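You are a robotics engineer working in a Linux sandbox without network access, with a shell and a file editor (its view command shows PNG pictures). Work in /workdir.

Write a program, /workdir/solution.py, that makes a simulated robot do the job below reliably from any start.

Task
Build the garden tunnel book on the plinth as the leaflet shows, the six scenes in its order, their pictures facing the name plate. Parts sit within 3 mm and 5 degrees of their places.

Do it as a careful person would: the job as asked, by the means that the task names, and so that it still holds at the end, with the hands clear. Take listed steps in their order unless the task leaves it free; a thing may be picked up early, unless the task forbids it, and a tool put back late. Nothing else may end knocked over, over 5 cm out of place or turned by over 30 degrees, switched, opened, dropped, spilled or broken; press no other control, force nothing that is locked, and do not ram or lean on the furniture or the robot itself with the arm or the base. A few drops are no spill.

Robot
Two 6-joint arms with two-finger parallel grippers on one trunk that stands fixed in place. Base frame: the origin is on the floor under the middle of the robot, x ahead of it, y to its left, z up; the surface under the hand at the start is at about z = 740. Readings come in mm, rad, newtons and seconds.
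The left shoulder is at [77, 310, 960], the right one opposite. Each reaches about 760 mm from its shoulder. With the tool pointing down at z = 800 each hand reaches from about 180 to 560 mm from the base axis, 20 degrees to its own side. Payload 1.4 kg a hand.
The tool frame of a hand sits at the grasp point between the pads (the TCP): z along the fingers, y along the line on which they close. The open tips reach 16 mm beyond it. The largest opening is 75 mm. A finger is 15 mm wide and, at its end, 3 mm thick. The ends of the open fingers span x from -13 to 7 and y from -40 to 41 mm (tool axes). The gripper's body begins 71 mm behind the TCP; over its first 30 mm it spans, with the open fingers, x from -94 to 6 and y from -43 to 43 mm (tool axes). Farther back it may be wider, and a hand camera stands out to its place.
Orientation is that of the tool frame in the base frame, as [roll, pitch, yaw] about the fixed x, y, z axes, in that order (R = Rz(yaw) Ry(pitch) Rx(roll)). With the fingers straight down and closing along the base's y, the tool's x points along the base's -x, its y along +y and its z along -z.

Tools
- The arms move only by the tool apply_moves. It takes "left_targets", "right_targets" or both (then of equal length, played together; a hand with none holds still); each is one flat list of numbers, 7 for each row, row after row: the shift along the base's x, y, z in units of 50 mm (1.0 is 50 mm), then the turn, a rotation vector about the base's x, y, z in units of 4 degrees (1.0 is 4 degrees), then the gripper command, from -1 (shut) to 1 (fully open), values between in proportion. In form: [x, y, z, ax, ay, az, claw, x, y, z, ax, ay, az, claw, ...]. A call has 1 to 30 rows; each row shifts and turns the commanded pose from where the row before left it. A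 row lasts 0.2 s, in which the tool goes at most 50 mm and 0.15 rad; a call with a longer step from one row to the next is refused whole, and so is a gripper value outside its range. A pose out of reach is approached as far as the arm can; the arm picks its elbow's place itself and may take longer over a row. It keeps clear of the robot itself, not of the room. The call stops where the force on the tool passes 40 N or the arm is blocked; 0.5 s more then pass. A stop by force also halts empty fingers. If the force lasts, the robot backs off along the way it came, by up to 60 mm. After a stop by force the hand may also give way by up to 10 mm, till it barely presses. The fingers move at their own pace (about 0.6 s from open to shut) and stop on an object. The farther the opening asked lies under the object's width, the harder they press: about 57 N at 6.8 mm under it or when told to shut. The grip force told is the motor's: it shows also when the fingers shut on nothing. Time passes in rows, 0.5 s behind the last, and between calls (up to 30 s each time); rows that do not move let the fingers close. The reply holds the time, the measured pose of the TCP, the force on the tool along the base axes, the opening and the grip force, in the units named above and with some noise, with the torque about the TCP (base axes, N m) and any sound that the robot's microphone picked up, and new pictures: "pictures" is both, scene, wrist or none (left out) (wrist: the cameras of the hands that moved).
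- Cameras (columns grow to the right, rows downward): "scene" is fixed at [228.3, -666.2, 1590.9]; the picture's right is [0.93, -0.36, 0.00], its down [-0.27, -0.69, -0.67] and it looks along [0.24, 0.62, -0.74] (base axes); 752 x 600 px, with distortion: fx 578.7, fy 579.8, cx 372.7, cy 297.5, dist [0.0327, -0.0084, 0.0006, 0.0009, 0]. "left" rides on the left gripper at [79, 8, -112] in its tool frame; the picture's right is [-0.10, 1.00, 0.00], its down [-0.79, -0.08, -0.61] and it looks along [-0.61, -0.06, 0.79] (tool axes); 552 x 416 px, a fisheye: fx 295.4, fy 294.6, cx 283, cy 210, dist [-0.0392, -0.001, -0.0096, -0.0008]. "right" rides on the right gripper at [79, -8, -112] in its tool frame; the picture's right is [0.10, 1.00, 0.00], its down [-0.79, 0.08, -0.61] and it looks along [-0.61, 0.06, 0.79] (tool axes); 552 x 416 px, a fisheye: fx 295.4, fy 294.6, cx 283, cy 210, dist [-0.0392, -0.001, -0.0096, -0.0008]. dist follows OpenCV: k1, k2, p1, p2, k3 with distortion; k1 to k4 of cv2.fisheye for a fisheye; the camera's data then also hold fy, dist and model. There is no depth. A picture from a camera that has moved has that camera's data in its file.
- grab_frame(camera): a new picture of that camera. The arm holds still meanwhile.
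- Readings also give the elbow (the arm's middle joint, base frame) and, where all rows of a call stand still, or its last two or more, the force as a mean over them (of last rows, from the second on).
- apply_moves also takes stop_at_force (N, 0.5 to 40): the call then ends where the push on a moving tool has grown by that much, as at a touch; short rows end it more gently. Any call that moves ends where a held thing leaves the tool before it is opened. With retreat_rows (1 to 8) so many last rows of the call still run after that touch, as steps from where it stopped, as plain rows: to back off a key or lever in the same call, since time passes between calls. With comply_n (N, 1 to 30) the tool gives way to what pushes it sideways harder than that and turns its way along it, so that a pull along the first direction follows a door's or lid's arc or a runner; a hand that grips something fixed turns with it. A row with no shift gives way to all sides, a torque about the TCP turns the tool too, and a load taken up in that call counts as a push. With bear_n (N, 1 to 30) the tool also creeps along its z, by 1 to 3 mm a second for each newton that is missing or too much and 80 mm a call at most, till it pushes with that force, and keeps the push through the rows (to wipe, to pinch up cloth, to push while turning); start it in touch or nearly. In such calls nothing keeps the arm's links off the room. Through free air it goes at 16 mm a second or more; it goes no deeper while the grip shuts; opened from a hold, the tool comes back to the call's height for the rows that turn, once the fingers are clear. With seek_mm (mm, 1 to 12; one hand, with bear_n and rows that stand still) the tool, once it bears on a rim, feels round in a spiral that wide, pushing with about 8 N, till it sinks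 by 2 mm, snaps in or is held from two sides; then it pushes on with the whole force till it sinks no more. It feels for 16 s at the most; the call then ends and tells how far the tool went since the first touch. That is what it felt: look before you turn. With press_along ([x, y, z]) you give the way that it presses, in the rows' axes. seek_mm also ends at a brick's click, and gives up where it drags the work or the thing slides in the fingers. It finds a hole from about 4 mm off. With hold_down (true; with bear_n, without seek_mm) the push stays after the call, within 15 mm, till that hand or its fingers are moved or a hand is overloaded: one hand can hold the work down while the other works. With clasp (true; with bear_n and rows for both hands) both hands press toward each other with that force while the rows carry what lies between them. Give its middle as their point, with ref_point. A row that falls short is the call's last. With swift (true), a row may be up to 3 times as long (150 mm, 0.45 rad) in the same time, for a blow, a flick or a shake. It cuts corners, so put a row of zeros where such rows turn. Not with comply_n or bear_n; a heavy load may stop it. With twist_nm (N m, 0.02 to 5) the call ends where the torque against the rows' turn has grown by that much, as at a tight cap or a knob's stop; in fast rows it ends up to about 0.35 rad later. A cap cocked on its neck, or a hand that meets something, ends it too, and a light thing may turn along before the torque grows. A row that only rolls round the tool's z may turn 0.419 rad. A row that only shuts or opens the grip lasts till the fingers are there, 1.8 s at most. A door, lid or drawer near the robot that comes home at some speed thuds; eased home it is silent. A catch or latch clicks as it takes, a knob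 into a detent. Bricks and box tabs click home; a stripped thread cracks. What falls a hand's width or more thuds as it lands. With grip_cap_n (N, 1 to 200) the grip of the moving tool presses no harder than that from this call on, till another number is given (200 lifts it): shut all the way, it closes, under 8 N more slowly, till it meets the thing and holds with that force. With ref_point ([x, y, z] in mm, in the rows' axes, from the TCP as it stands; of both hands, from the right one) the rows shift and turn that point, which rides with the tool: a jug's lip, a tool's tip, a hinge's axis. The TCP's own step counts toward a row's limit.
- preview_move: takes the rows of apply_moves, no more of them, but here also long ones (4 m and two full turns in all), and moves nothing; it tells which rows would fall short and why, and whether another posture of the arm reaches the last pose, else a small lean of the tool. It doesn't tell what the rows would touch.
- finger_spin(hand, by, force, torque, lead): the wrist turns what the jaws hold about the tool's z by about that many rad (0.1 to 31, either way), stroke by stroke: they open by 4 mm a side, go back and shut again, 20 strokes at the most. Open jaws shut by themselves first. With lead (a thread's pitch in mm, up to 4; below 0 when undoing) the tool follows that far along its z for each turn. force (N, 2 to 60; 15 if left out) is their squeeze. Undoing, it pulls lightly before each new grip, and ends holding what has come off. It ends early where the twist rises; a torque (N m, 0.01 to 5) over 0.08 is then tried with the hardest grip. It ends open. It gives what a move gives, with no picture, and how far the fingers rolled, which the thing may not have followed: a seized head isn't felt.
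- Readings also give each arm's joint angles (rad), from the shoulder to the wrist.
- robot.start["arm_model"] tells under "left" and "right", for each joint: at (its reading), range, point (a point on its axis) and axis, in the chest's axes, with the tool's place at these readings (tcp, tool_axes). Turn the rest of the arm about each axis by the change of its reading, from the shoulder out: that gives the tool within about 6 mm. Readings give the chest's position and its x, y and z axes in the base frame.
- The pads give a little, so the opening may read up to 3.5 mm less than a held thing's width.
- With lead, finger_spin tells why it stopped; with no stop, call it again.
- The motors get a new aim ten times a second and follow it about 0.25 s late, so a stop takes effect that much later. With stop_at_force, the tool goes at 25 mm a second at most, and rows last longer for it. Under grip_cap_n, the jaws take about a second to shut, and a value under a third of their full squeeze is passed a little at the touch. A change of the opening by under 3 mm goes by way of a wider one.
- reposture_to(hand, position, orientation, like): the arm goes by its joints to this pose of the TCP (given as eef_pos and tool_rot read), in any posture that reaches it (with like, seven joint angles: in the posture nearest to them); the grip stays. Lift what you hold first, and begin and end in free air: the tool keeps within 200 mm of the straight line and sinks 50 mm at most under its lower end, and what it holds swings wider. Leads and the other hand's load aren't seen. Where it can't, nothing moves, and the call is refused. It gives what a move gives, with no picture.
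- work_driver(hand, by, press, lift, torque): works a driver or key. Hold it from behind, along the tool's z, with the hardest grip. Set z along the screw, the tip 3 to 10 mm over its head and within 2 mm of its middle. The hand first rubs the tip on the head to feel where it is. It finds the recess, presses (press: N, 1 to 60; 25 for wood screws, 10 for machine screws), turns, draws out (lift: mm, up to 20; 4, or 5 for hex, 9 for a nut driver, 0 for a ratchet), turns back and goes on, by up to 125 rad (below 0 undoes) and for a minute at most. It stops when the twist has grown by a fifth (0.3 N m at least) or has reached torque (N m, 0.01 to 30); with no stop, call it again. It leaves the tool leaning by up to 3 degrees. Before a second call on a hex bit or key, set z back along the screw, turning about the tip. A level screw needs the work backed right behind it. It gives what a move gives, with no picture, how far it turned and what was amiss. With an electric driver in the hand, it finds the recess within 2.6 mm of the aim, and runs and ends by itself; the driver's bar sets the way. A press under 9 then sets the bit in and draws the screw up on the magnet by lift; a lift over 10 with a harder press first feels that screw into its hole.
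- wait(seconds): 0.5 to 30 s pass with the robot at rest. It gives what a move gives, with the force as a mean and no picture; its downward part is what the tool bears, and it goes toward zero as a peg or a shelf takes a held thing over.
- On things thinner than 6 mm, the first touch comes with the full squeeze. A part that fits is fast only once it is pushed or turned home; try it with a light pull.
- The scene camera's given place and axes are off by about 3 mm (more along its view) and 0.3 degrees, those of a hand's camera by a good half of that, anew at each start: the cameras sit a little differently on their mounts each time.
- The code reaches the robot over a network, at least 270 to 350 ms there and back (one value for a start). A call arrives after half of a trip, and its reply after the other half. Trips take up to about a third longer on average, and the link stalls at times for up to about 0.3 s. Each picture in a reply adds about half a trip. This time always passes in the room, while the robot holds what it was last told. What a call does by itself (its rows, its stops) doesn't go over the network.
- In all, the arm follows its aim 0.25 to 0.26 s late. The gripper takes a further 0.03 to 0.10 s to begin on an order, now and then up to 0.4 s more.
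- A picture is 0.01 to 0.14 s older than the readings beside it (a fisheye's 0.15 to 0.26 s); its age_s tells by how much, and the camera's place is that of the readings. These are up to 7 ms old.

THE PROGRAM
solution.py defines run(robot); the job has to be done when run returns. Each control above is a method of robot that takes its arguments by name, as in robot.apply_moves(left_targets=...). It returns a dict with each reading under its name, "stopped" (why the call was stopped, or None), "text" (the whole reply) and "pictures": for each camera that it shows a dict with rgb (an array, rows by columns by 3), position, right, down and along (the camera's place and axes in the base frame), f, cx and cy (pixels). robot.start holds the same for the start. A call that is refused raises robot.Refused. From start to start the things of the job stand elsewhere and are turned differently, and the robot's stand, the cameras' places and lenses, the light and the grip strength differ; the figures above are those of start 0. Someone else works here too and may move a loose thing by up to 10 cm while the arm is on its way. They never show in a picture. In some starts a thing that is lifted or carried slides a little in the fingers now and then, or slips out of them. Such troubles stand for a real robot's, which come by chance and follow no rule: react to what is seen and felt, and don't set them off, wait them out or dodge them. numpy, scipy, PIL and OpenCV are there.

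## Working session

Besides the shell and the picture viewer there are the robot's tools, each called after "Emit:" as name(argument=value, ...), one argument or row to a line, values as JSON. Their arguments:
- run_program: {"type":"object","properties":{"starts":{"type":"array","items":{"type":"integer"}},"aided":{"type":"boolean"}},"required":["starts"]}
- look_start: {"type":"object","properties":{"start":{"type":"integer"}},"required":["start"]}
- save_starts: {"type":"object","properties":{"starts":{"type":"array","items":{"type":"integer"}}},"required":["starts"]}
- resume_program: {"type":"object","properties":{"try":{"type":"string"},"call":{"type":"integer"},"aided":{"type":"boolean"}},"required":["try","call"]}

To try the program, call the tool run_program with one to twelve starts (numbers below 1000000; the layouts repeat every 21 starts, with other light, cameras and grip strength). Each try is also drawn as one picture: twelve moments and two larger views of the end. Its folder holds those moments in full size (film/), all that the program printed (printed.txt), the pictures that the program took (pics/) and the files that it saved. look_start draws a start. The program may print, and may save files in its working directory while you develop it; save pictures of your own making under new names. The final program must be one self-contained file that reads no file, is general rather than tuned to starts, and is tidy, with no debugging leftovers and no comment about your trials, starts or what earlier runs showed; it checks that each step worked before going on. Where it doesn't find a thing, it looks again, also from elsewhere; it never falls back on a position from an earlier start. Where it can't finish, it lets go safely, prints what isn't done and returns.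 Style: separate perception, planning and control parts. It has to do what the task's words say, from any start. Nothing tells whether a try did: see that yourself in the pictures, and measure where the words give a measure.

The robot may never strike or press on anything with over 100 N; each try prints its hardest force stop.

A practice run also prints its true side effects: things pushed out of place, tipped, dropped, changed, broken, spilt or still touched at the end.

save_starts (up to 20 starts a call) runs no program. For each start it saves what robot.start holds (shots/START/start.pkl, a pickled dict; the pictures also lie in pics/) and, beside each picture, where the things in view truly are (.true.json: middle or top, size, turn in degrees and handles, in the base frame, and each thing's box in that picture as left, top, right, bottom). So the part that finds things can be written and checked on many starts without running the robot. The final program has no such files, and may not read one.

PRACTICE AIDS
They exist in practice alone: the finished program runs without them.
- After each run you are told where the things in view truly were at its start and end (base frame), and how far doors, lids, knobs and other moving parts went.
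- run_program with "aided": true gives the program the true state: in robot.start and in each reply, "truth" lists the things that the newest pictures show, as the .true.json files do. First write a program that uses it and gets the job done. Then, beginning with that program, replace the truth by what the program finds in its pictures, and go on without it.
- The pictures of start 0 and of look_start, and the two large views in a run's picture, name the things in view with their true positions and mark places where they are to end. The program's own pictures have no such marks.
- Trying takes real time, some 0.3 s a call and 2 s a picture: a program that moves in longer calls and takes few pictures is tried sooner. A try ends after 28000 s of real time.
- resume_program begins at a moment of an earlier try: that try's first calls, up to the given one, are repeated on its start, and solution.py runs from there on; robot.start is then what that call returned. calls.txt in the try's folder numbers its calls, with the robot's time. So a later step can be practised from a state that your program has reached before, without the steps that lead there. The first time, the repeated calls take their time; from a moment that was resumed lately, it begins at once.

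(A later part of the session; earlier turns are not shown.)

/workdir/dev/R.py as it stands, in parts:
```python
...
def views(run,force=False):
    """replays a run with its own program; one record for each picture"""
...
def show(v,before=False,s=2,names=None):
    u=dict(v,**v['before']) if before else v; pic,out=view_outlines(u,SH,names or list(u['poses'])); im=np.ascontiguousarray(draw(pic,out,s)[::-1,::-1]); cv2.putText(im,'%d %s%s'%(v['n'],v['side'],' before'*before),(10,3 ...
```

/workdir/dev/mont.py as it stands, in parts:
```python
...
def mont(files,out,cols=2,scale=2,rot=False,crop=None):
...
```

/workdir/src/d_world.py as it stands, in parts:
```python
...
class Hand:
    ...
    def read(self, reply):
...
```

```bash
cd /workdir; cat src/g_control.py src/h_job.py
```

```text
# ---------------------------------------------------------------- control: moving the hands

class Trouble(Exception):
    """A step has not worked."""


def change(a, b):
    """The shift and turn from one pose to another, in the base's axes."""
    return np.r_[b[:3, 3] - a[:3, 3], Rotation.from_matrix(b[:3, :3] @ a[:3, :3].T).as_rotvec(degrees=True)]


class Driver:
    """Moves the hands to true poses and hands the readings on to the estimate."""
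    ROW_MM, ROW_DEG, OPEN = 40.0, 7.5, 75.0

    def __init__(self, robot, world):
        self.robot, self.world = robot, world
        self.jaws = {side: self.OPEN for side in SIDES}
        self.lag = {side: np.zeros(6) for side in SIDES}

    def play(self, hand, readings, rest=1, **options):
        """Sends the steps along these readings, and then rows that stand still."""
        steps = [change(a, b) for a, b in zip([hand.reading] + readings, readings)] + [np.zeros(6)] * rest
        rows = [[*six[:3] / 50, *six[3:] / 4, 2 * self.jaws[hand.side] / self.OPEN - 1] for six in steps]
        goal = ([hand.reading] + readings)[-1]
        for first in range(0, len(rows), 30):
            targets = {hand.side + "_targets": np.ravel(rows[first:first + 30]).tolist()}
            reply = self.robot.apply_moves(**targets, **options)
            for each in self.world.hands.values():
                each.read(reply)
            remark(reply, hand, goal)  # DEV
            if reply["stopped"]:
                raise Trouble(f"the {hand.side} arm has stopped: {reply['stopped']}")
        self.lag[hand.side] += change(hand.reading, goal)

    def follow(self, hand, *legs):
        """Plays the legs of a path with as few rows as keep close to it, pausing at the end of each."""
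        rows = [hand.reading]
        for leg in filter(None, legs):
            fine = rows[-1:]
            for reading in leg:
                start = fine[-1]
                far, angle = gap(start, reading)
                count = int(max(far / self.ROW_MM, angle / self.ROW_DEG) * 4) + 1
                fine += [blend(start, reading, (k + 1) / count) for k in range(count)]
            for here, after in zip(fine[1:], fine[2:]):
                far, angle = gap(rows[-1], after)
                bend = gap(rows[-1], here)[0] + gap(here, after)[0] - far
                if far > self.ROW_MM or angle > self.ROW_DEG or bend > 0.7:
                    rows.append(here)
            rows += fine[-1:] * 2
        self.play(hand, rows[1:], rest=0)

    def glide(self, hand, poses, pace, **options):
        """Moves the tool in straight lines through true poses, by so many mm a row."""
        rows = [hand.reading]
        for pose in poses:
            start, goal = rows[-1], hand.reading_for(pose)
            far, angle = gap(start, goal)
            count = int(max(far / pace, angle / 2.5)) + 1
            rows += [blend(start, goal, (k + 1) / count) for k in range(count)]
        self.play(hand, rows[1:], **options)

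    def lift(self, hand, far):
        path = ladder(hand, hand.pose(), far)[1:]
        try:
            self.follow(hand, path)
        except Trouble:   # a finger that brushes what it has let go of ends the move
            if self.world.held(hand):
                raise
            self.follow(hand, path[-1:])

    def park(self, hand):
        if gap(hand.pose(), rest_pose(hand))[0] > 40:
            self.follow(hand, *route(self.world, hand, rest_pose(hand)))

    def make_way(self, hand):
        """Parks a hand; first the other one, if that is in its way."""
        other = self.world.other(hand)
        if leeway(self.world, hand, rest_pose(hand)) < min(0, leeway(self.world, other, rest_pose(other))):
            self.park(other)
        self.park(hand)

    def travel(self, hand, pose):
        """Takes the tool over all things to a pose; the other hand makes way if it has to."""
        if leeway(self.world, hand, pose) < APART:
            self.make_way(self.world.other(hand))
        self.follow(hand, *route(self.world, hand, pose))
        if gap(hand.pose(), pose)[0] > 40:
            raise Trouble(f"the {hand.side} hand has not got to its place")

    def set_jaws(self, hand, opening, **options):
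        self.jaws[hand.side] = opening
        self.play(hand, [], rest=2, **options)
        self.lag[hand.side] = np.zeros(6)

    def relax(self, hand, sink):
        """Takes back the pull that the soft joints have built up since the jaws were set, and sinks a little."""
        back = shift(z=-sink) @ step(-self.lag[hand.side])
        self.follow(hand, [frame(back[:3, :3] @ hand.reading[:3, :3], hand.reading[:3, 3] + back[:3, 3])])

    def snap(self, hand):
        return Picture(self.robot.grab_frame(camera=hand.side)["pictures"][hand.side])


# ---------------------------------------------------------------- control: the job

class Builder:
    """Carries out the leaflet's steps and checks each of them."""
    ORDER = (*WALLS, *SCENES, "roof", "crest")
    TRIES = 5

    def __init__(self, robot):
        self.start = robot.start
        self.world = World(robot.start)
        self.driver = Driver(robot, self.world)
        self.hands = list(self.world.hands.values())
        self.plinth = self.world.things["plinth"]
        self.grip = None
        self.seats = {}

    def steps(self):
        return [self.survey, self.bring_plinth, self.read_plate,
                *(functools.partial(self.fit, self.world.things[name]) for name in self.ORDER)]

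    def attempt(self, task):
        for left in reversed(range(self.TRIES)):
            try:
                return task()
            except Trouble as trouble:
                print(f"{trouble}; trying again" if left else trouble)
        raise Trouble("giving up")

    # finding things

    def look(self, hand, body):
        """Takes a picture to update the estimate. Returns how well it bears out the body's pose."""
        return self.world.track(hand, self.driver.snap(hand), body)

    def overview(self, hand, spot, yaw):
        pose = plan_overview(hand, spot, yaw)
        if pose is not None:
            self.driver.jaws[hand.side] = Driver.OPEN
            self.driver.travel(hand, pose)
            self.take_in(hand, self.driver.snap(hand))

    def take_in(self, hand, picture):
        """Fits the things that are known, forgets those that are gone and searches for the missing ones."""
        outlines = self.world.survey(hand, picture)
        note("   view", hand.side[0], scores(outlines))  # DEV
        for body, outline in outlines.items():
            if not body.parent and outline.share.sum() > 150 and outline.score < 0.5:
                self.world.track(hand, picture, body)
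        self.world.discover(hand, picture)

    def survey(self):
        """Looks over the table with both hands, and from more places for as long as something is missing."""
        for hand in self.hands:
            side = np.sign(hand.arm.base[1])
            for spot, yaw in (((530, 280 * side), 60), ((540, 280 * side), 0), ((450, 0), 70)):
                self.overview(hand, spot, yaw)
        self.search((x, y) for x in (520, 340) for y in (0, 180, -180, 400, -400))

    def search(self, spots):
        for spot, yaw in itertools.product(spots, (30, 80)):
            if self.world.missing():
                self.overview(self.world.hands[SIDES[int(spot[1] < 0)]], spot, yaw)
        if self.world.missing():
            raise Trouble("cannot find: " + ", ".join(body.name for body in self.world.missing()))

    def read_plate(self):
        """Finds the end of the plinth that bears the name plate."""
        for hand in sorted(self.hands, key=lambda hand: -abs(self.plinth.pose()[:2, 1] @ (
                self.plinth.pose()[:2, 3] - hand.arm.base[:2]))):
            pose = self.plinth.pose()
            self.driver.make_way(self.world.other(hand))
            view = plan_watch(self.world, hand, pose[:3, 3], pose[:3, 1], [rest_pose(self.world.other(hand))])
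            if view is None:
                continue
            self.driver.jaws[hand.side] = Driver.OPEN
            self.driver.travel(hand, view)
            picture = self.driver.snap(hand)
            if self.world.track(hand, picture, self.plinth) > 0.5:
                side = self.world.plate_side(hand, picture)
                if side:
                    self.plinth.pivot = self.plinth.pivot @ turn(z=180 * (side > 0))
                    return
        raise Trouble("cannot see the name plate")

    # taking hold

    def aim(self, body, grip):
        """Looks at a thing from above its handle. Returns how far the fingers are off, sideways."""
        hand, before = grip.hand, body.pose() @ grip.handle.pose
        if self.look(hand, body.root()) < 0.35:
            raise Trouble(f"the {body.name} is not where it was")
        if gap(before, body.pose() @ grip.handle.pose)[0] > 25:
            raise Trouble(f"the {body.name} has been moved")
        off = apply(inv(body.pose() @ grip.handle.pose) @ hand.pose(), TIPS)[0]
        note("   aim", off)  # DEV
        return np.hypot(off[0] / 2, off[1])

    def seize(self, body, grip, squeeze):
        """Brings the fingers down on both sides of a handle and shuts them."""
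        hand, handle, driver = grip.hand, grip.handle, self.driver

        def rungs(above):
            return ladder(hand, body.pose() @ grip.taken, handle.below + above)[::-1]

        driver.jaws[hand.side] = handle.opening
        driver.travel(hand, hand.true_pose(rungs(3 + RUNG)[0]))
        off = self.aim(body, grip)
        for _ in range(4):
            driver.follow(hand, rungs(3)[:1])
            if off < handle.play / 2 and handle.play > 5:
                break
            off = self.aim(body, grip)
            if off < handle.play / 2:
                break
        driver.play(hand, rungs(3)[1:])
        off = self.aim(body, grip)
        short = (inv(body.pose() @ grip.taken) @ hand.pose())[2, 3]
        if short < -7:
            driver.lift(hand, RUNG)
            raise Trouble(f"the fingers have not got round the {body.name}")
        if max(off, abs(short) / 1.5) > 1.3:
            driver.glide(hand, [body.pose() @ grip.taken], 4)
        driver.set_jaws(hand, 0, grip_cap_n=squeeze)
        note("   shut", hand.opening)  # DEV
        if not handle.fits(hand.opening):
            driver.set_jaws(hand, handle.opening)
            raise Trouble(f"the fingers have missed the {body.name}")

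    def take(self, part, seats):
        grip = self.grip = plan_grip(self.world, part, seats)
        if not grip:
            raise Trouble(f"no hand reaches the {part.name} and its place")
        note("take", part.name, grip.name)  # DEV
        hand, up = grip.hand, part.pose()[:3, 2]
        self.world.loosen(part, (0.5, 0.3, 0.2, 1, 0.2, 0.3))
        self.seize(part, grip, 8 if grip.lean else 30)
        part.put(hand, grip.settled(part), (1.5, 0.4, 1.5, 1.5, 2, 0.8), grip.handle.pose)
        self.driver.glide(hand, [shift(*10 * up) @ hand.pose()], 5, rest=0)
        self.driver.lift(hand, RUNG)
        if grip.lean:
            self.driver.set_jaws(hand, 0, grip_cap_n=30)
        self.check_hold(part)
        self.look(hand, part)

    def check_hold(self, part):
        if not self.grip.handle.fits(self.grip.hand.opening):
            raise Trouble(f"the {part.name} has slipped out")

    # the plinth

    def bring_plinth(self):
        """Slides the plinth to where the arms reach all of its seats."""
        roof = self.world.things["roof"]
        for _ in range(4):
            if within_reach(self.world):
                return
            path = plan_slide(self.world)
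            if distance_to([roof], swept(self.plinth, path)) < 8:
                self.fit(roof, free_seats(self.world, roof, path))
            else:
                self.drag(path)
        raise Trouble("the plinth is not within reach")

    def drag(self, path):
        grip, path = plan_drag(self.world, path)
        if not grip:
            raise Trouble("no hand reaches the plinth")
        note("drag", grip.name, len(path), unstep(path[-1]))  # DEV
        hand, driver = grip.hand, self.driver
        driver.make_way(self.world.other(hand))
        self.seize(self.plinth, grip, 200)
        held = inv(hand.pose()) @ self.plinth.pose()

        def place():
            return level(hand.pose() @ held)

        try:
            driver.glide(hand, [shift(z=12) @ hand.pose()], 6)   # takes most of the weight off the table
            for poses in (path, path[-1:], path[-1:]):
                far, angle = gap(place(), path[-1])
                note("   drag", far, angle, driver.lag[hand.side], hand.opening)  # DEV
                if far > 6 or angle > 3:
                    driver.glide(hand, [pose @ inv(place()) @ hand.pose() for pose in poses], 12)
        finally:
            driver.relax(hand, 4)
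            self.world.set_down(self.plinth, place(), 8)
            driver.set_jaws(hand, grip.handle.opening)
            driver.lift(hand, 6 * RUNG)
        if self.look(hand, self.plinth) < 0.4:
            raise Trouble("the plinth is not where it was left")
        note("   dragged", unstep(self.plinth.pose()), askew(self.world, self.plinth.pose()))  # DEV

    # putting parts in

    def fit(self, part, seats=None):
        if part.parent not in self.hands:
            self.take(part, seats or seats_of(self.world, part.name))
        self.insert(part, self.grip)
        self.seats[part] = self.grip.seat

    def post(self, grip):
        """Sets the idle hand where its camera sees the part go in."""
        watcher, mouth = self.world.other(grip.hand), grip.seat.mouth()
        tools = [mouth @ shift(z=z) @ grip.held for z in (-grip.seat.depth, 40)]
        pose = plan_watch(self.world, watcher, mouth[:3, 3] + (0, 0, 10), (mouth @ grip.handle.pose)[:3, 1], tools)
        if pose is not None and gap(pose, watcher.pose())[0] > 25:
            self.driver.jaws[watcher.side] = Driver.OPEN
            self.driver.travel(watcher, pose)

    def measure(self, part, grip, doubt=None):
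        """Looks at a held part with both cameras. Returns its offset from the mouth of its seat."""
        self.check_hold(part)
        if doubt:
            self.world.loosen(part, doubt)
        for hand in (self.world.other(grip.hand), grip.hand):
            self.look(hand, part)
        note("  offset", *grip.seat.offset(part), unstep(inv(grip.seat.mouth()) @ part.pose()), "in hand", unstep(inv(grip.handle.pose) @ grip.held @ part.local() @ grip.handle.pose))  # DEV
        return grip.seat.offset(part)

    def insert(self, part, grip):
        hand, seat, driver = grip.hand, grip.seat, self.driver

        def goal(height):
            return seat.mouth() @ shift(z=height) @ inv(part.local())

        driver.travel(hand, goal(12))
        self.post(grip)
        self.measure(part, grip, (2, 0.2, 2, 0.5, 3, 0.3))
        for height in (6, 2.5, 2.5, 2.5, 2.5):
            driver.glide(hand, [goal(height)], 4)
            off, above = self.measure(part, grip)
            if off < seat.slack and above < 5:
                break
        for height, pace in ((-min(12, seat.depth - 3), 3), (-seat.depth - 2, 8)):
            driver.glide(hand, [goal(height)], pace)
            off, above = self.measure(part, grip, (0.5, 0.1, 1, 0.3, 1, 0.2))
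            if above > max(height, -seat.depth) + 6:
                raise Trouble(f"the {part.name} has not gone in")
        if above > 1.2 - seat.depth:
            driver.glide(hand, [goal(-seat.depth - 3)], 3)
        self.release(part, grip)

    def release(self, part, grip):
        hand, seat = grip.hand, grip.seat
        self.driver.set_jaws(hand, grip.handle.width + 7)
        part.put(seat.carrier, seat.local, np.array([1, 1, 1.2, 0.8, 0.8, 0.5]) * seat.slack)
        self.driver.lift(hand, grip.handle.below + 24)
        seen = self.look(self.world.other(hand), part)
        off, above = seat.offset(part)
        note("  seated", seen, off, above + seat.depth, unstep(inv(seat.local) @ part.local()))  # DEV
        if off > seat.slack + 1.5 or above + seat.depth > 2.2:
            raise Trouble(f"the {part.name} is not seated")

    def finish(self):
        for hand in self.hands:
            self.driver.make_way(hand)


def run(robot):
    builder = Builder(robot)
    try:
        for task in builder.steps():
            builder.attempt(task)
    except Trouble:
        print("not done")
    builder.finish()
```

```bash
cd /workdir; cat dev/devtools.py dev/e4.py dev/cfg.py dev/build.py dev/R.py dev/D.py dev/sub.py dev/t16.py
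```

```text
import pickle, time, sys
np.set_printoptions(precision=2,suppress=True,linewidth=200)
def tpose(t,dz):
    return shift(*t['centre'])@turn(z=t['yaw'])@shift(z=-dz)
NAMES={'plinth':'weighted plinth','wall board':'board for walls and scenes','roof board':'board for roof and scenes','roof':'pergola roof','crest':'gold crest','blue':'blue sky scene','yellow':'yellow cottage scene','green':'green fence scene','purple':'purple vine scene','pink':'pink blossom scene','cream':'cream arch scene'}
def truth_world(start,truth=None):
    w=World(start); T={t['name']:t for t in truth or start['truth']}
    for n in ('plinth',*BOARDS): w.things[n].put(None,shift(*T[NAMES[n]]['centre'][:2],TABLE)@turn(z=T[NAMES[n]]['yaw']),(.5,.5,.1,.05,.05,.5))
    w.things['roof'].put(None,tpose(T[NAMES['roof']],11),(2,2,3,5,5,1))
    return w
def draw(pic,outl,s=3,crop=False):
    im=cv2.resize(np.clip(pic.rgb[...,::-1],0,255).astype(np.uint8),None,fx=s,fy=s,interpolation=cv2.INTER_CUBIC); A=[]
    for o in outl:
        P=o.pixels+o.normals*o.expected[:,None]; A.append(P)
        for p,h in zip(P,o.hits): cv2.circle(im,(int((p[0]+.5)*s*8-4),int((p[1]+.5)*s*8-4)),7,(0,255,0) if h else (0,0,255),-1,cv2.LINE_AA,3)
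    if crop and A:
        A=np.concatenate(A); a=np.maximum((A.min(0)-12)*s,0).astype(int); b=((A.max(0)+12)*s).astype(int); im=im[a[1]:b[1],a[0]:b[0]]
    return im
def rectify(pic,cam,T,xs,zs,res=8,plane='xz',off=0):
    u,v=np.meshgrid(np.arange(xs[0],xs[1],1/res),np.arange(zs[1],zs[0],-1/res)); o=0*u+off
    P=np.stack({'xz':[u,o,v],'xy':[u,v,o],'yz':[o,u,v]}[plane],-1); uv=pic.project(apply(inv(cam)@T,P)).astype(np.float32)
    im=cv2.remap(np.clip(pic.rgb[...,::-1],0,255).astype(np.uint8),uv[...,0],uv[...,1],cv2.INTER_CUBIC)
    for x in range(int(np.ceil(xs[0]/10))*10,int(xs[1])+1,10):
        X=int((x-xs[0])*res); cv2.putText(im,str(x),(X-10,12),0,.4,(0,255,255),1)
        for z in range(int(np.ceil(zs[0]/10))*10,int(zs[1])+1,10):
            Z=int((zs[1]-z)*res); cv2.circle(im,(X,Z),1,(0,255,255),-1); cv2.putText(im,str(z),(0,Z+4),0,.4,(0,255,255),1)
    return im
def render(w,pic,cam):
    h,ww=pic.rgb.shape[:2]; uv=np.stack(np.meshgrid(np.arange(ww),np.arange(h)),-1).reshape(-1,2); S=w.solids()
    return np.concatenate([cast(S,cam,pic.rays(uv[i:i+20000]))[1] for i in range(0,len(uv),20000)]).reshape(h,ww,3)[...,::-1].astype(np.uint8)
class Rec:
    """robot wrapper that logs all calls"""
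    def __init__(s,robot,n=0): s.r=robot; s.start=robot.start; s.Refused=robot.Refused; s.log=[('start',robot.start)]; s.last=robot.start; s.tag=''; s.n=n; s.truth=robot.start.get('truth'); s.t0=time.time()
    def __getattr__(s,k):
        def f(**kw):
            r=getattr(s.r,k)(**kw); s.n+=1
            if 'left_opening' in r: s.last=r
            s.log.append((s.tag,dict(s.last,pictures=r.get('pictures'),truth=r.get('truth'),call=k,kw=kw,n=s.n)))
            return r
        return f
    def save(s): pickle.dump(s.log,open('log.pkl','wb')); print('calls',s.n,'robot time',s.last['time_s'],'real',round(time.time()-s.t0))
def state(d,H):
    r=d.reply; s=H.side
    return 'pos %s F %s T %s op %s gf %s stop %s %s'%(H.pose()[:3,3],r[s+'_ft_force'],r[s+'_wrist_torque'],r[s+'_opening'],r[s+'_gripper_force'],r['stopped'],[l for l in r['text'].split('\n') if ':' not in l or 'sound' in l.lower() or 'reach' in l])
def scores(o): return ' '.join('%s %d/%d'%(SHORT.get(b.name,b.name[:4]),v.share.sum(),100*v.score) for b,v in o.items())
def lookpose(target,yaw,pitch,dist,roll=0,el=25):
    R=turn(z=yaw)@turn(y=-pitch)@turn(x=roll)@DOWN
    ray=apply(R,[-np.sin(np.radians(el)),0,np.cos(np.radians(el))])
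    return frame(R[:3,:3],np.array(target)-dist*ray-apply(R,[79,0,-112]))
def room(H,T): return H.arm.solve(H.reading_for(T))[1]
def checkpoint(name,rec,w,d):
    pickle.dump(dict(n=rec.n,state=w.state,spread=w.spread,jaws=d.jaws,things={k:(getattr(b.parent,'name',getattr(b.parent,'side',None)),b.anchor,b.pivot) for k,b in w.things.items()},start=rec.start0 if 'start0' in rec.__dict__ else rec.start),open(name+'.ck','wb')); print('checkpoint',name,'call',rec.n)
def restore(path,robot):
    c=pickle.load(open(path,'rb')); w=truth_world(c['start']); rec=Rec(robot,c['n']); rec.start0=c['start']; d=Driver(rec,w); d.take(robot.start); d.jaws=c['jaws']
    w.state,w.spread=c['state'],c['spread']
    for k,(p,a,pv) in c['things'].items(): w.things[k].pivot=pv; w.things[k].parent=w.things.get(p) or w.hands.get(p); w.things[k].anchor=a
    return rec,w,d
def hold(w,H,b,doubt=(1,.5,1,.5,1,.5)):
    b.put(H,inv(H.pose())@b.pose(),doubt)
def replay(run,skip=(),upto=None):
    L=pickle.load(open(run+'/log.pkl','rb')); w=truth_world(L[0][1]); V=[]
    for i,(tag,r) in enumerate(L[:upto]):
        if 'left_opening' in r: last=r
        for h in SIDES:
            if h in (r.get('pictures') or {}):
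                for H in w.hands.values(): H.read(last)
                H=w.hands[h]; pic=Picture(r['pictures'][h]); o=w.observe(H,pic,w.placed())
                V.append(dict(i=i,tag=tag,side=h,pic=pic,cam=H.camera.pose(),tool=H.pose(),op=H.opening,mask=w.mask(H,pic),poses={b.name:b.pose() for b in w.placed()},sc={b.name:(len(v.index),v.score) for b,v in o.items()}))
    return w,V
import inspect
def defaults(fn): return {k:float(v.default) for k,v in inspect.signature(fn).parameters.items() if v.default is not inspect._empty}
class Fixed:
    def __init__(s,shape,T,name=''): s.shape,s.T,s.name=shape,T,name
    def pose(s): return s.T
def refine(fn,names,free,w,V,par=None,iters=4,sd=(.5,.5,.5,.4,.4,.4),arg=lambda n:(),limit=(2.5,1.6,1,.7,.6,.6),prior=.03):
    par=dict(defaults(fn),**(par or {})); shapes={n:b.shape for n,b in w.things.items()}; X={}
    for it in range(iters):
        H=np.eye(len(free))*prior; g=np.zeros(len(free)); sc=[]; dP={}; out=[]
        for n in names:
            sh=shapes[n]=Shape(fn(*arg(n),**par)); tg=np.array(sh.tags)
            def pts(p):
                Vx=[np.array(v,float) for _,v in fn(*arg(n),**p)]
                return np.array([Vx[ip][a]*(1-t)+Vx[ip][b]*t for ip,a,b,t in sh.tags])
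            p0=pts(par); dP[n]=np.stack([(pts(dict(par,**{k:par[k]+.01}))-p0)/.01 for k in free],-1)
        for iv,v in enumerate(V):
            solids=[(shapes.get(n) or v['shapes'][n],T) for n,T in v['poses'].items()]
            for n in names:
                if n not in v['poses'] or np.linalg.norm(v['poses'][n][:3,3]-v['cam'][:3,3])>380: continue
                x=X.get((iv,n),np.zeros(6)); M=shift(*shapes[n].middle)
                b=Fixed(shapes[n],v['poses'][n]@M@step(x)@inv(M),n); S=[(sh,b.T if T is v['poses'][n] else T) for sh,T in solids]
                o=Outline(b,v['pic'],v['cam'],S,v['mask'])
                if len(o.index)<20: continue
                o.search(v['cam'],np.eye(6)*100,limit[it]); dx=np.zeros(6); Pi=np.diag(1/np.square(sd))
                for k in range(4):
                    A,p=o.match(dx); dx=np.linalg.solve(A+Pi,p-Pi@x)
                X[iv,n]=x+dx; sc.append((o.score,len(o.index))); out.append((v,o))
                if o.score<.25: continue
                r=o.found-o.slopes@dx; wt=o.good*o.share/(1+(r/o.width)**2)**2/(2*o.width)**2
                Jd=np.einsum('nc,nck->nk',o.slopes[:,:3],dP[n][o.index]); Jc=o.slopes; Hc=np.linalg.inv((Jc.T*wt)@Jc+Pi); C=(Jc.T*wt)@Jd
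                H+=(Jd.T*wt)@Jd-C.T@Hc@C; g+=(Jd.T*wt)@r
        d=np.linalg.solve(H,g)
        for k,x in zip(free,d): par[k]+=x
        sc=np.array(sc)
    print(fn.__name__,'score %.3f'%(sc[:,0]@sc[:,1]/sc[:,1].sum()),', '.join('%s=%.2f(%.2f)'%(k,par[k],s) for k,s in zip(free,np.sqrt(np.diag(np.linalg.inv(H))))))
    return par,out
def showfit(out,path,n=6,cols=3,s=4):
    from mont import mont
    out=sorted(out,key=lambda x:-x[1].share.sum())[:2*n:2]
    mont([draw(v['pic'],[o],s,True) for v,o in out],path,cols,1)
def view_outlines(v,shapes,names,limit=.6):
    pic=Picture(v['data']); S=[(shapes[n],T) for n,T in v['poses'].items()]+[(shapes['grip'+k[-1]],T) for k,T in v['grip'].items()]; out=[]
    for n in names:
        o=Outline(Fixed(shapes[n],v['poses'][n],n),pic,v['cam'],S,v['mask'])
        if len(o.index)>8: o.search(v['cam'],np.eye(6)*100,limit); o.match(np.zeros(6)); out.append(o)
    return pic,out
def all_shapes(): return dict(kit(),grip0=Shape(palm_pieces()),grip1=Shape(finger_pieces(-1)),grip2=Shape(finger_pieces(1)))
def shot(k):
    import json,glob
    st=pickle.load(open('/workdir/shots/%d/start.pkl'%k,'rb')); T={}
    for f in glob.glob('/workdir/shots/%d/pics/*.true.json'%k): T.update({t['name']:t for t in json.load(open(f))['things']})
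    return st,T

VERBOSE=True
def note(*a):
    if VERBOSE: print(*[('%.2f'%x if isinstance(x,(float,np.floating)) else x) for x in a])

SHORT={'first wall':'W1','second wall':'W2','wall board':'BL','roof board':'BR','left finger':'f','right finger':'f'}
def remark(reply,hand,goal):
    odd=[l for l in reply['text'].split('\n') if not l.startswith(('left_','right_','time_s','chest','head pan','left joints','right joints'))]
    f=np.array(reply[hand.side+'_ft_force']); e=change(goal,hand.reading)
    if odd or reply['stopped'] or np.abs(f).max()>7 or np.abs(e[:3]).max()>7: note('   REPLY',hand.side[0],'t',reply['time_s'],'F',f,'miss',e.round(1),'op',hand.opening,odd,reply['stopped'])
def dump(b,rec,k):
    w=b.world; nm=lambda x:getattr(x,'name',getattr(x,'side',None))
    pickle.dump(dict(k=k,n=rec.n,state=w.state,spread=w.spread,jaws=b.driver.jaws,start=b.start,things={k:(nm(t.parent),t.anchor,t.pivot) for k,t in w.things.items()},
        seats={p.name:(nm(s.carrier),s.local,s.depth,[(nm(g),pt) for g,pt in s.guides],s.slack) for p,s in b.seats.items()}),open('%02d.ck'%k,'wb'))
def load(path,rec):
    c=pickle.load(open(path,'rb')); now=rec.start; rec.start=c['start']; rec.n=c['n']; b=Builder(rec); w=b.world
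    for H in b.hands: H.read(now)
    b.driver.jaws=c['jaws']; w.state,w.spread=c['state'],c['spread']
    for k,(p,a,pv) in c['things'].items(): t=w.things[k]; t.pivot=pv; t.parent=w.things.get(p) or w.hands.get(p); t.anchor=a
    b.seats={w.things[n]:Seat(w.things.get(cn),l,d,[(w.things[g],pt) for g,pt in gs],sl) for n,(cn,l,d,gs,sl) in c['seats'].items()}
    return b,c['k']
RESUME=None; LAST=99
def run(robot):
    rec=Rec(robot)
    b,first=load(RESUME,rec) if RESUME else (Builder(rec),0)
    try:
        for k,task in list(enumerate(b.steps()))[first:LAST]:
            print('== step',k,'call',rec.n,'t',rec.last['time_s'],'real',round(time.time()-rec.t0),'cpu',round(time.process_time())); dump(b,rec,k); rec.tag=k
            b.attempt(task)
        if LAST==99: b.finish()
    except Trouble: print('NOT DONE')
    finally:
        rec.save()
        for t in b.world.placed(): print(t.name,unstep(t.pose()))
        print('.\n'*0+'-'*3000)

"""build.py [experiment.py]: concatenates src into dev/lib.py and solution.py"""
import sys,glob,re
src=''.join(open(f).read() for f in sorted(glob.glob('/workdir/src/[a-z]_*.py')))
open('/workdir/dev/lib.py','w').write(src)
if len(sys.argv)>1:
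    if sys.argv[1]=='final': out=''.join(l for l in src.splitlines(True) if not l.rstrip().endswith('# DEV'))
    else: out=src+'\n\n'+'\n\n'.join(open(f).read() for f in sys.argv[1:])
    open('/workdir/solution.py','w').write(out)
exec(open('/workdir/dev/D.py').read())
import os,io,contextlib
def views(run,force=False):
    """replays a run with its own program; one record for each picture"""
    d='/workdir/runs/'+run; L=pickle.load(open(d+'/log.pkl','rb'))
    if force or not os.path.exists(d+'/views.pkl'):
        class Fake:
            Refused=Exception; start=L[0][1]; i=0
            def __getattr__(s,k):
                def f(**kw):
                    s.i+=1; assert L[s.i][1]['call']==k; return L[s.i][1]
                return f
        G={}; exec(open(d+'/solution.py').read(),G); fk=Fake(); VV={}; G['Rec'].save=lambda s:None
        def snapshot(w,H): return dict(cam=H.camera.pose(),tool=H.pose(),poses={b.name:b.pose() for b in w.placed()},held={b.name:b.parent.side for b in w.placed() if hasattr(b.parent,'side')},parents={b.name:getattr(b.parent,'name',None) for b in w.placed()},
            grip={'%s%d'%(h.side,k):b.pose() for h in w.hands.values() for k,b in enumerate([h]+h.fingers)},errors=w.state[H.rows].copy(),foot=w.state[H.foot.rows].copy(),joints=H.joints.copy())
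        def hook(name):
            old=getattr(G['World'],name)
            def f(w,H,pic,*a):
                v=VV.setdefault(fk.i,dict(i=fk.i,n=L[fk.i][1]['n'],tag=L[fk.i][0],side=H.side,before=snapshot(w,H),mask=np.packbits(w.mask(H,pic)))); r=old(w,H,pic,*a); v.update(snapshot(w,H)); return r
            setattr(G['World'],name,f)
        for n in ('survey','track','discover'): hook(n)
        cwd=os.getcwd(); os.makedirs('/tmp/x',exist_ok=True); os.chdir('/tmp/x')
        try:
            with contextlib.redirect_stdout(io.StringIO()): G['run'](fk)
        except Exception as e: print(run,repr(e),fk.i)
        os.chdir(cwd); pickle.dump(list(VV.values()),open(d+'/views.pkl','wb'))
    V=pickle.load(open(d+'/views.pkl','rb'))
    for v in V: v['data']=L[v['i']][1]['pictures'][v['side']]; v['mask']=np.unpackbits(v['mask']).reshape(416,552)>0
    return V,L
SH=all_shapes()
def show(v,before=False,s=2,names=None):
    u=dict(v,**v['before']) if before else v; pic,out=view_outlines(u,SH,names or list(u['poses'])); im=np.ascontiguousarray(draw(pic,out,s)[::-1,::-1]); cv2.putText(im,'%d %s%s'%(v['n'],v['side'],' before'*before),(10,30),0,1,(0,255,255),2); return im
exec(open('/workdir/dev/lib.py').read()); exec(open('/workdir/dev/devtools.py').read())
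from mont import mont
from zoom import zoom
def sub(f,*pairs):
    f='/workdir/'+f; s=open(f).read()
    for a,b in pairs:
        assert s.count(a)==1,(f,a,s.count(a)); s=s.replace(a,b)
    open(f,'w').write(s)
def cut(f,a,b,new):
    f='/workdir/'+f; s=open(f).read(); assert s.count(a)==1,(a,s.count(a)); i=s.index(a); j=s.index(b,i) if b else len(s); open(f,'w').write(s[:i]+new+s[j:])
exec(open('/workdir/dev/D.py').read())
for k in range(int(sys.argv[1]),int(sys.argv[2])):
    st,T=shot(k); w=truth_world(st,list(T.values())); P=w.things['plinth']; roof=w.things['roof']; t=time.time(); line='%d '%k
    for it in range(4):
        if within_reach(w): break
        path=plan_slide(w); dr=distance_to([roof],swept(P,path)); line+='[to %s boards %.0f roof %.0f] '%(unstep(path[-1])[[0,1,5]].round(),distance_to([w.things[n] for n in BOARDS],swept(P,path)),dr)
        if dr<8:
            g=plan_grip(w,roof,free_seats(w,roof,path)); line+='roof %s -> %s '%(g.name,unstep(g.seat.local)[[0,1,5]].round()); w.set_down(roof,g.seat.local)
        else:
            g,p=plan_drag(w,path); line+='drag %s n%d '%(g and g.name,len(p))
            if not g: break
            w.set_down(P,p[-1])
    print(line,'%.1fs'%(time.time()-t)); line='    '
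    if len(sys.argv)>3:
      for n in Builder.ORDER:
        g=plan_grip(w,w.things[n],seats_of(w,n))
        if not g: line+=n+' NONE; '; break
        M=g.seat.mouth(); v=plan_watch(w,w.other(g.hand),M[:3,3]+(0,0,10),(M@g.handle.pose)[:3,1],[M@shift(z=z)@g.held for z in (-g.seat.depth,40)])
        line+='%s %s%s; '%(n[:6],g.name.replace('flip ','').replace('tilt ','').replace('lean ','').replace('left','L').replace('right','R'),'' if v is not None else ' NOVIEW'); w.things[n].put(g.seat.carrier,g.seat.local,np.ones(6))
      print(line)
for H in w.hands.values():
    s=np.sign(H.arm.base[1])
    for spot,yaw in [((530,280*s),60),((540,280*s),0),((450,0),70)]+[((x,y*s),a) for x in (520,340) for y in (0,180,400) for a in (30,80)]:
        p=plan_overview(H,spot,yaw); print(H.side,spot,yaw,None if p is None else (p[:3,3].round(),round(np.degrees(np.arccos(-p[2,2])))))
```

```bash
cd /workdir/runs; grep -n -A45 "take cream" 014_start78/printed.txt | cut -c1-260 | head -90
```

```text
241:take cream right flip 0 tilt 5 lean 7
242-   second guess roof board 3.79 0.00 85.51 0.10
243-   look r roof board plin 171/14 roof 410/5 BR 551/0 crea 238/1 f 63/84 f 56/94
244-the cream is not where it was; trying again
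245:take cream right flip 0 tilt 5 lean 7
246-   second guess roof board 3.67 0.00 235.46 0.27
247-   look r roof board plin 104/32 roof 427/7 cres 8/0 BR 559/0 crea 196/0 f 63/98 f 56/96
248-the cream is not where it was; trying again
249:take cream right flip 0 tilt 5 lean 7
250-   look r roof board plin 180/87 roof 413/79 BR 560/48 crea 207/75 f 61/98 f 56/92
251-   aim [-1.11 -1.12 40.56]
252-   REPLY r t 424.20 F [ 0.7  1.1 -1.9] miss [-14.   -4.9  -6.   -1.3   3.3   0.1] op 21.10 [] None
253-   second guess roof board 16.83 0.02 43.67 0.07
254-   look r roof board plin 126/27 roof 301/5 BR 794/1 crea 172/3 f 65/98 f 52/94
255-the cream is not where it was; trying again
256:take cream right flip 0 tilt 5 lean 9
257-   REPLY r t 429.80 F [-5.  -2.4 -1.2] miss [10.   5.6  3.1  1.4 -2.6  0.3] op 21.10 [] None
258-   second guess roof board 11.00 0.01 239.10 0.29
259-   look r roof board plin 53/0 roof 421/4 cres 49/0 BR 550/1 crea 190/0 f 63/92 f 56/96
260-the cream is not where it was; trying again
261:take cream right flip 0 tilt 5 lean 9
262-   look r roof board plin 190/80 roof 421/78 BR 567/83 crea 234/1 f 65/96 f 54/94
263-   aim [ 2.71 -7.78 35.01]
264-   second guess roof board 101.97 0.13 114.95 0.13
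265-   look r roof board plin 38/2 roof 398/4 cres 14/0 BR 620/16 crea 169/0 f 58/91 f 54/94
266-the cream is not where it was
267-NOT DONE
268-calls 250 robot time 437.1 real 680
269-plinth [324.59   1.32 739.82   0.13  -0.   132.54]
270-roof [ 491.98 -243.42  748.17    0.03    0.16   14.34]
271-crest [ 642.25 -192.36  748.27   -0.22    0.27  -81.68]
272-wall board [ 520.21  408.82  739.97   -0.03    0.03 -102.01]
273-roof board [ 568.72 -144.28  740.17    0.09    0.05  -81.79]
274-first wall [360.63 -37.86 751.89   0.11   0.19 132.59]
275-second wall [288.95  40.61 752.2   -0.03   0.35 -47.45]
276-blue [295.72 -25.27 766.5   -0.16   0.16 132.25]
277-yellow [307.41 -14.88 767.29   0.16   0.43 132.1 ]
278-green [319.34  -4.88 766.21   0.7   -0.25 132.08]
279-purple [330.33   7.02 766.18  -0.06  -0.55 132.8 ]
280-pink [342.31  17.52 765.81   0.13  -0.   132.54]
281-cream [579.97 -69.81 748.34   1.63  -1.37 -82.03]
282-----------------------------------------------------------------------------------------------------------------------------------------------------------------------------------------------------------------------------------------------------------------
```

```bash
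cd /workdir/runs; grep -n "take \|trying\|NOT\|giving" 014_start*/printed.txt | cut -c1-160 | head -150
```

```text
014_start63/printed.txt:46:take first wall left flip 0 tilt 10 lean 0
014_start63/printed.txt:72:take second wall left flip 0 tilt 10 lean 0
014_start63/printed.txt:98:take blue left flip 180 tilt 5 lean -9
014_start63/printed.txt:109:the left arm has stopped: stopped in row 3 (left hand): the force on the tool passed its limit at 40 N (the readings are from after 
014_start63/printed.txt:137:take yellow left flip 180 tilt 10 lean 0
014_start63/printed.txt:182:take green left flip 180 tilt 10 lean 0
014_start63/printed.txt:227:take purple right flip 0 tilt 10 lean 0
014_start63/printed.txt:266:take pink left flip 180 tilt 5 lean 0
014_start63/printed.txt:287:the left hand has not got to its place; trying again
014_start63/printed.txt:289:the left hand has not got to its place; trying again
014_start63/printed.txt:291:the left hand has not got to its place; trying again
014_start63/printed.txt:293:the left hand has not got to its place; trying again
014_start63/printed.txt:331:take cream right flip 0 tilt 10 lean 0
014_start63/printed.txt:382:take roof right flip 180 tilt 10 lean 0
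014_start63/printed.txt:394:the fingers have missed the roof; trying again
014_start63/printed.txt:395:take roof right flip 180 tilt 10 lean 0
014_start63/printed.txt:406:the fingers have missed the roof; trying again
014_start63/printed.txt:407:take roof right flip 180 tilt 10 lean 0
014_start63/printed.txt:442:take crest right flip 180 tilt 0 lean -7
014_start64/printed.txt:22:the plinth has been moved; trying again
014_start64/printed.txt:45:take first wall left flip 0 tilt 15 lean 0
014_start64/printed.txt:70:take second wall left flip 0 tilt 20 lean 0
014_start64/printed.txt:97:take blue left flip 0 tilt 5 lean 14
014_start64/printed.txt:129:take yellow left flip 0 tilt 10 lean 0
014_start64/printed.txt:155:take green left flip 0 tilt 10 lean 0
014_start64/printed.txt:180:take purple right flip 180 tilt 10 lean 0
014_start64/printed.txt:206:take pink left flip 0 tilt 10 lean 5
014_start64/printed.txt:240:take cream right flip 0 tilt -5 lean 0
014_start64/printed.txt:273:take roof right flip 0 tilt 10 lean 0
014_start64/printed.txt:281:the right arm has stopped: stopped in row 9 (right hand): the held thing left the tool; the commanded pose is now the measured one; 
014_start64/printed.txt:282:the roof has slipped out; trying again
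014_start64/printed.txt:283:the roof has slipped out; trying again
014_start64/printed.txt:284:the roof has slipped out; trying again
014_start64/printed.txt:286:NOT DONE
014_start66/printed.txt:39:take first wall left flip 0 tilt 10 lean 0
014_start66/printed.txt:64:take second wall left flip 0 tilt 10 lean 0
014_start66/printed.txt:89:take blue left flip 180 tilt 5 lean -13
014_start66/printed.txt:116:take yellow left flip 180 tilt 10 lean 0
014_start66/printed.txt:127:the fingers have missed the yellow; trying again
014_start66/printed.txt:128:take yellow left flip 180 tilt 10 lean 0
014_start66/printed.txt:135:the fingers have missed the yellow; trying again
014_start66/printed.txt:136:take yellow left flip 180 tilt 10 lean 0
014_start66/printed.txt:145:the fingers have not got round the yellow; trying again
014_start66/printed.txt:146:take yellow left flip 180 tilt 10 lean 0
014_start66/printed.txt:154:the fingers have not got round the yellow; trying again
014_start66/printed.txt:155:take yellow left flip 180 tilt 10 lean 0
014_start66/printed.txt:163:NOT DONE
014_start68/printed.txt:43:take first wall left flip 0 tilt 10 lean 0
014_start68/printed.txt:73:take second wall left flip 0 tilt 15 lean 0
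014_start68/printed.txt:98:take blue left flip 180 tilt 10 lean -10
014_start68/printed.txt:128:take yellow left flip 180 tilt 10 lean 0
014_start68/printed.txt:138:the fingers have missed the yellow; trying again
014_start68/printed.txt:139:take yellow left flip 180 tilt 10 lean 0
014_start68/printed.txt:146:the fingers have missed the yellow; trying again
014_start68/printed.txt:147:take yellow left flip 180 tilt 10 lean 0
014_start68/printed.txt:156:the fingers have missed the yellow; trying again
014_start68/printed.txt:157:take yellow left flip 180 tilt 10 lean 0
014_start68/printed.txt:164:the fingers have missed the yellow; trying again
014_start68/printed.txt:165:take yellow left flip 180 tilt 10 lean 0
014_start68/printed.txt:173:NOT DONE
014_start71/printed.txt:24:the plinth has been moved; trying again
014_start71/printed.txt:45:take first wall left flip 0 tilt 10 lean 0
014_start71/printed.txt:71:take second wall left flip 0 tilt 15 lean 0
014_start71/printed.txt:97:take blue left flip 0 tilt 5 lean 8
014_start71/printed.txt:123:take yellow left flip 0 tilt 10 lean 0
014_start71/printed.txt:155:take green left flip 0 tilt 10 lean 0
014_start71/printed.txt:185:take purple right flip 0 tilt 10 lean 0
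014_start71/printed.txt:212:take pink left flip 0 tilt 5 lean 0
014_start71/printed.txt:244:take cream right flip 0 tilt 0 lean 0
014_start71/printed.txt:271:take roof right flip 0 tilt 10 lean 0
014_start71/printed.txt:296:take crest right flip 0 tilt 5 lean 8
014_start71/printed.txt:327:the crest has not gone in; trying again
014_start78/printed.txt:42:take first wall left flip 0 tilt 10 lean 0
014_start78/printed.txt:67:take second wall left flip 0 tilt 15 lean 0
014_start78/printed.txt:93:take blue left flip 180 tilt 30 lean 0
014_start78/printed.txt:117:take yellow left flip 180 tilt 10 lean 0
014_start78/printed.txt:152:take green left flip 180 tilt 10 lean 0
014_start78/printed.txt:183:take purple right flip 0 tilt 10 lean 0
014_start78/printed.txt:211:take pink left flip 180 tilt 10 lean 0
014_start78/printed.txt:241:take cream right flip 0 tilt 5 lean 7
014_start78/printed.txt:244:the cream is not where it was; trying again
014_start78/printed.txt:245:take cream right flip 0 tilt 5 lean 7
014_start78/printed.txt:248:the cream is not where it was; trying again
014_start78/printed.txt:249:take cream right flip 0 tilt 5 lean 7
014_start78/printed.txt:255:the cream is not where it was; trying again
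014_start78/printed.txt:256:take cream right flip 0 tilt 5 lean 9
014_start78/printed.txt:260:the cream is not where it was; trying again
014_start78/printed.txt:261:take cream right flip 0 tilt 5 lean 9
014_start78/printed.txt:267:NOT DONE
```

```bash
cd /workdir; cat > dev/t17.py <<'E'
exec(open('/workdir/dev/R.py').read())
V,L=views('014_start78')
W=V[-8:]
for v in W:
    print(v['n'],v['side'],v['joints'],'err',v['before']['errors'][:12].round(2), 'age',v['data'].get('age_s'))
mont([show(v,True) for v in W[1:7]],'dev/v/a.png',3,1)
for t,r in L[-22:]:
    print(r.get('n'),r['call'],r['time_s'],r['right_eef_pos'],r['right_joint angles'],r['right_ft_force'],r['right_wrist_torque'], len(r['kw'].get('right_targets',[]))//7)
E
python dev/t17.py
```

```text
234 right [ 0.41 -0.33  2.35  0.61  1.06 -0.62] err [ 1.88  0.39 -1.4  -5.12  0.29  1.11 -0.03  0.01 -0.04 -0.02  0.04 -0.02] age 0.197
237 right [0.35 1.22 0.42 1.46 1.71 1.79] err [ 1.88  0.39 -1.41 -5.12  0.29  1.11 -0.    0.   -0.   -0.    0.01 -0.  ] age 0.205
239 right [0.35 1.14 0.56 1.35 1.7  1.8 ] err [ 1.88  0.39 -1.41 -5.12  0.29  1.11 -0.    0.   -0.   -0.    0.   -0.  ] age 0.209
241 right [0.35 1.18 0.48 1.41 1.7  1.8 ] err [ 1.88  0.44 -1.41 -5.14  0.29  1.1  -0.06  0.   -0.01 -0.04  0.08 -0.04] age 0.215
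244 right [0.34 1.35 0.31 1.51 1.7  1.79] err [ 1.94  0.65 -1.44 -5.07  0.27  1.07  0.03 -0.05 -0.01  0.06 -0.07  0.02] age 0.191
246 right [0.35 1.15 0.55 1.31 1.7  1.79] err [ 1.94  0.66 -1.44 -5.07  0.27  1.07  0.01 -0.03 -0.01  0.03 -0.03  0.01] age 0.193
248 right [0.34 1.17 0.52 1.4  1.71 1.79] err [ 1.94  0.66 -1.44 -5.07  0.27  1.07  0.01 -0.02 -0.    0.02 -0.02  0.01] age 0.183
250 right [0.34 1.13 0.63 1.26 1.71 1.79] err [ 2.    0.87 -1.69 -4.98  0.26  1.04  0.07 -0.09  0.03  0.27 -0.16  0.05] age 0.213
229 grab_frame 391.2 [278.6, -142.0, 937.0] [0.407, -0.33, 0.0, 2.353, 0.607, 1.059, -0.625] [0.8, -0.1, 0.9] [-0.06, 0.03, 0.0] 0
230 grab_frame 391.2 [278.6, -142.0, 937.0] [0.407, -0.33, 0.0, 2.353, 0.607, 1.059, -0.625] [0.8, -0.1, 0.9] [-0.06, 0.03, 0.0] 0
231 apply_moves 394.2 [278.6, -142.0, 937.0] [0.407, -0.33, 0.0, 2.353, 0.607, 1.059, -0.625] [1.2, 0.6, -0.2] [-0.04, -0.01, -0.03] 0
232 apply_moves 396.3 [278.6, -142.0, 937.0] [0.407, -0.33, 0.0, 2.353, 0.607, 1.059, -0.625] [1.7, 0.5, 0.3] [-0.06, 0.02, -0.01] 0
233 apply_moves 397.7 [278.6, -142.0, 937.0] [0.407, -0.33, 0.0, 2.353, 0.607, 1.059, -0.625] [1.1, 0.3, 0.4] [-0.01, 0.02, -0.02] 0
234 grab_frame 397.7 [278.6, -142.0, 937.0] [0.407, -0.33, 0.0, 2.353, 0.607, 1.059, -0.625] [1.1, 0.3, 0.4] [-0.01, 0.02, -0.02] 0
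235 apply_moves 403.8 [278.6, -141.9, 937.0] [0.407, -0.33, 0.0, 2.353, 0.607, 1.059, -0.625] [-0.3, 0.3, 1.2] [0.01, 0.02, -0.03] 0
236 apply_moves 410.2 [557.8, -97.4, 848.3] [0.349, 1.223, 0.0, 0.419, 1.456, 1.705, 1.789] [5.5, 2.2, -0.7] [0.01, 0.1, 0.01] 28
237 grab_frame 410.2 [557.8, -97.4, 848.3] [0.349, 1.223, 0.0, 0.419, 1.456, 1.705, 1.789] [5.5, 2.2, -0.7] [0.01, 0.1, 0.01] 0
238 apply_moves 415.3 [563.3, -96.2, 853.7] [0.347, 1.143, 0.0, 0.562, 1.347, 1.703, 1.796] [-5.3, -1.8, -0.1] [0.01, 0.02, -0.02] 6
239 grab_frame 415.3 [563.3, -96.2, 853.7] [0.347, 1.143, 0.0, 0.562, 1.347, 1.703, 1.796] [-5.3, -1.8, -0.1] [0.01, 0.02, -0.02] 0
240 apply_moves 420.5 [562.1, -96.7, 854.2] [0.346, 1.18, 0.0, 0.483, 1.405, 1.698, 1.796] [4.3, 2.0, 0.5] [0.0, 0.05, -0.03] 6
241 grab_frame 420.5 [562.1, -96.7, 854.2] [0.346, 1.18, 0.0, 0.483, 1.405, 1.698, 1.796] [4.3, 2.0, 0.5] [0.0, 0.05, -0.03] 0
242 apply_moves 422.8 [571.3, -95.1, 843.6] [0.342, 1.148, 0.0, 0.595, 1.283, 1.698, 1.796] [-5.4, -2.2, -0.2] [0.01, -0.02, 0.01] 2
243 apply_moves 424.2 [551.0, -101.8, 809.3] [0.344, 1.354, 0.0, 0.309, 1.51, 1.7, 1.792] [0.7, 1.1, -1.9] [0.04, 0.04, 0.03] 3
244 grab_frame 424.2 [551.0, -101.8, 809.3] [0.344, 1.354, 0.0, 0.309, 1.51, 1.7, 1.792] [0.7, 1.1, -1.9] [0.04, 0.04, 0.03] 0
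245 apply_moves 429.8 [573.4, -91.3, 854.4] [0.347, 1.154, 0.0, 0.545, 1.312, 1.696, 1.792] [-5.0, -2.4, -1.2] [0.05, -0.02, -0.01] 8
246 grab_frame 429.8 [573.4, -91.3, 854.4] [0.347, 1.154, 0.0, 0.545, 1.312, 1.696, 1.792] [-5.0, -2.4, -1.2] [0.05, -0.02, -0.01] 0
247 apply_moves 434.9 [558.1, -100.9, 849.6] [0.344, 1.169, 0.0, 0.52, 1.4, 1.709, 1.794] [4.5, 1.9, 0.4] [-0.02, 0.01, 0.0] 6
248 grab_frame 434.9 [558.1, -100.9, 849.6] [0.344, 1.169, 0.0, 0.52, 1.4, 1.709, 1.794] [4.5, 1.9, 0.4] [-0.02, 0.01, 0.0] 0
249 apply_moves 437.1 [570.8, -96.9, 841.9] [0.342, 1.134, 0.0, 0.627, 1.264, 1.709, 1.794] [-6.3, -2.7, -1.5] [-0.01, -0.06, 0.01] 2
250 grab_frame 437.1 [570.8, -96.9, 841.9] [0.342, 1.134, 0.0, 0.627, 1.264, 1.709, 1.794] [-6.3, -2.7, -1.5] [-0.01, -0.06, 0.01] 0
```

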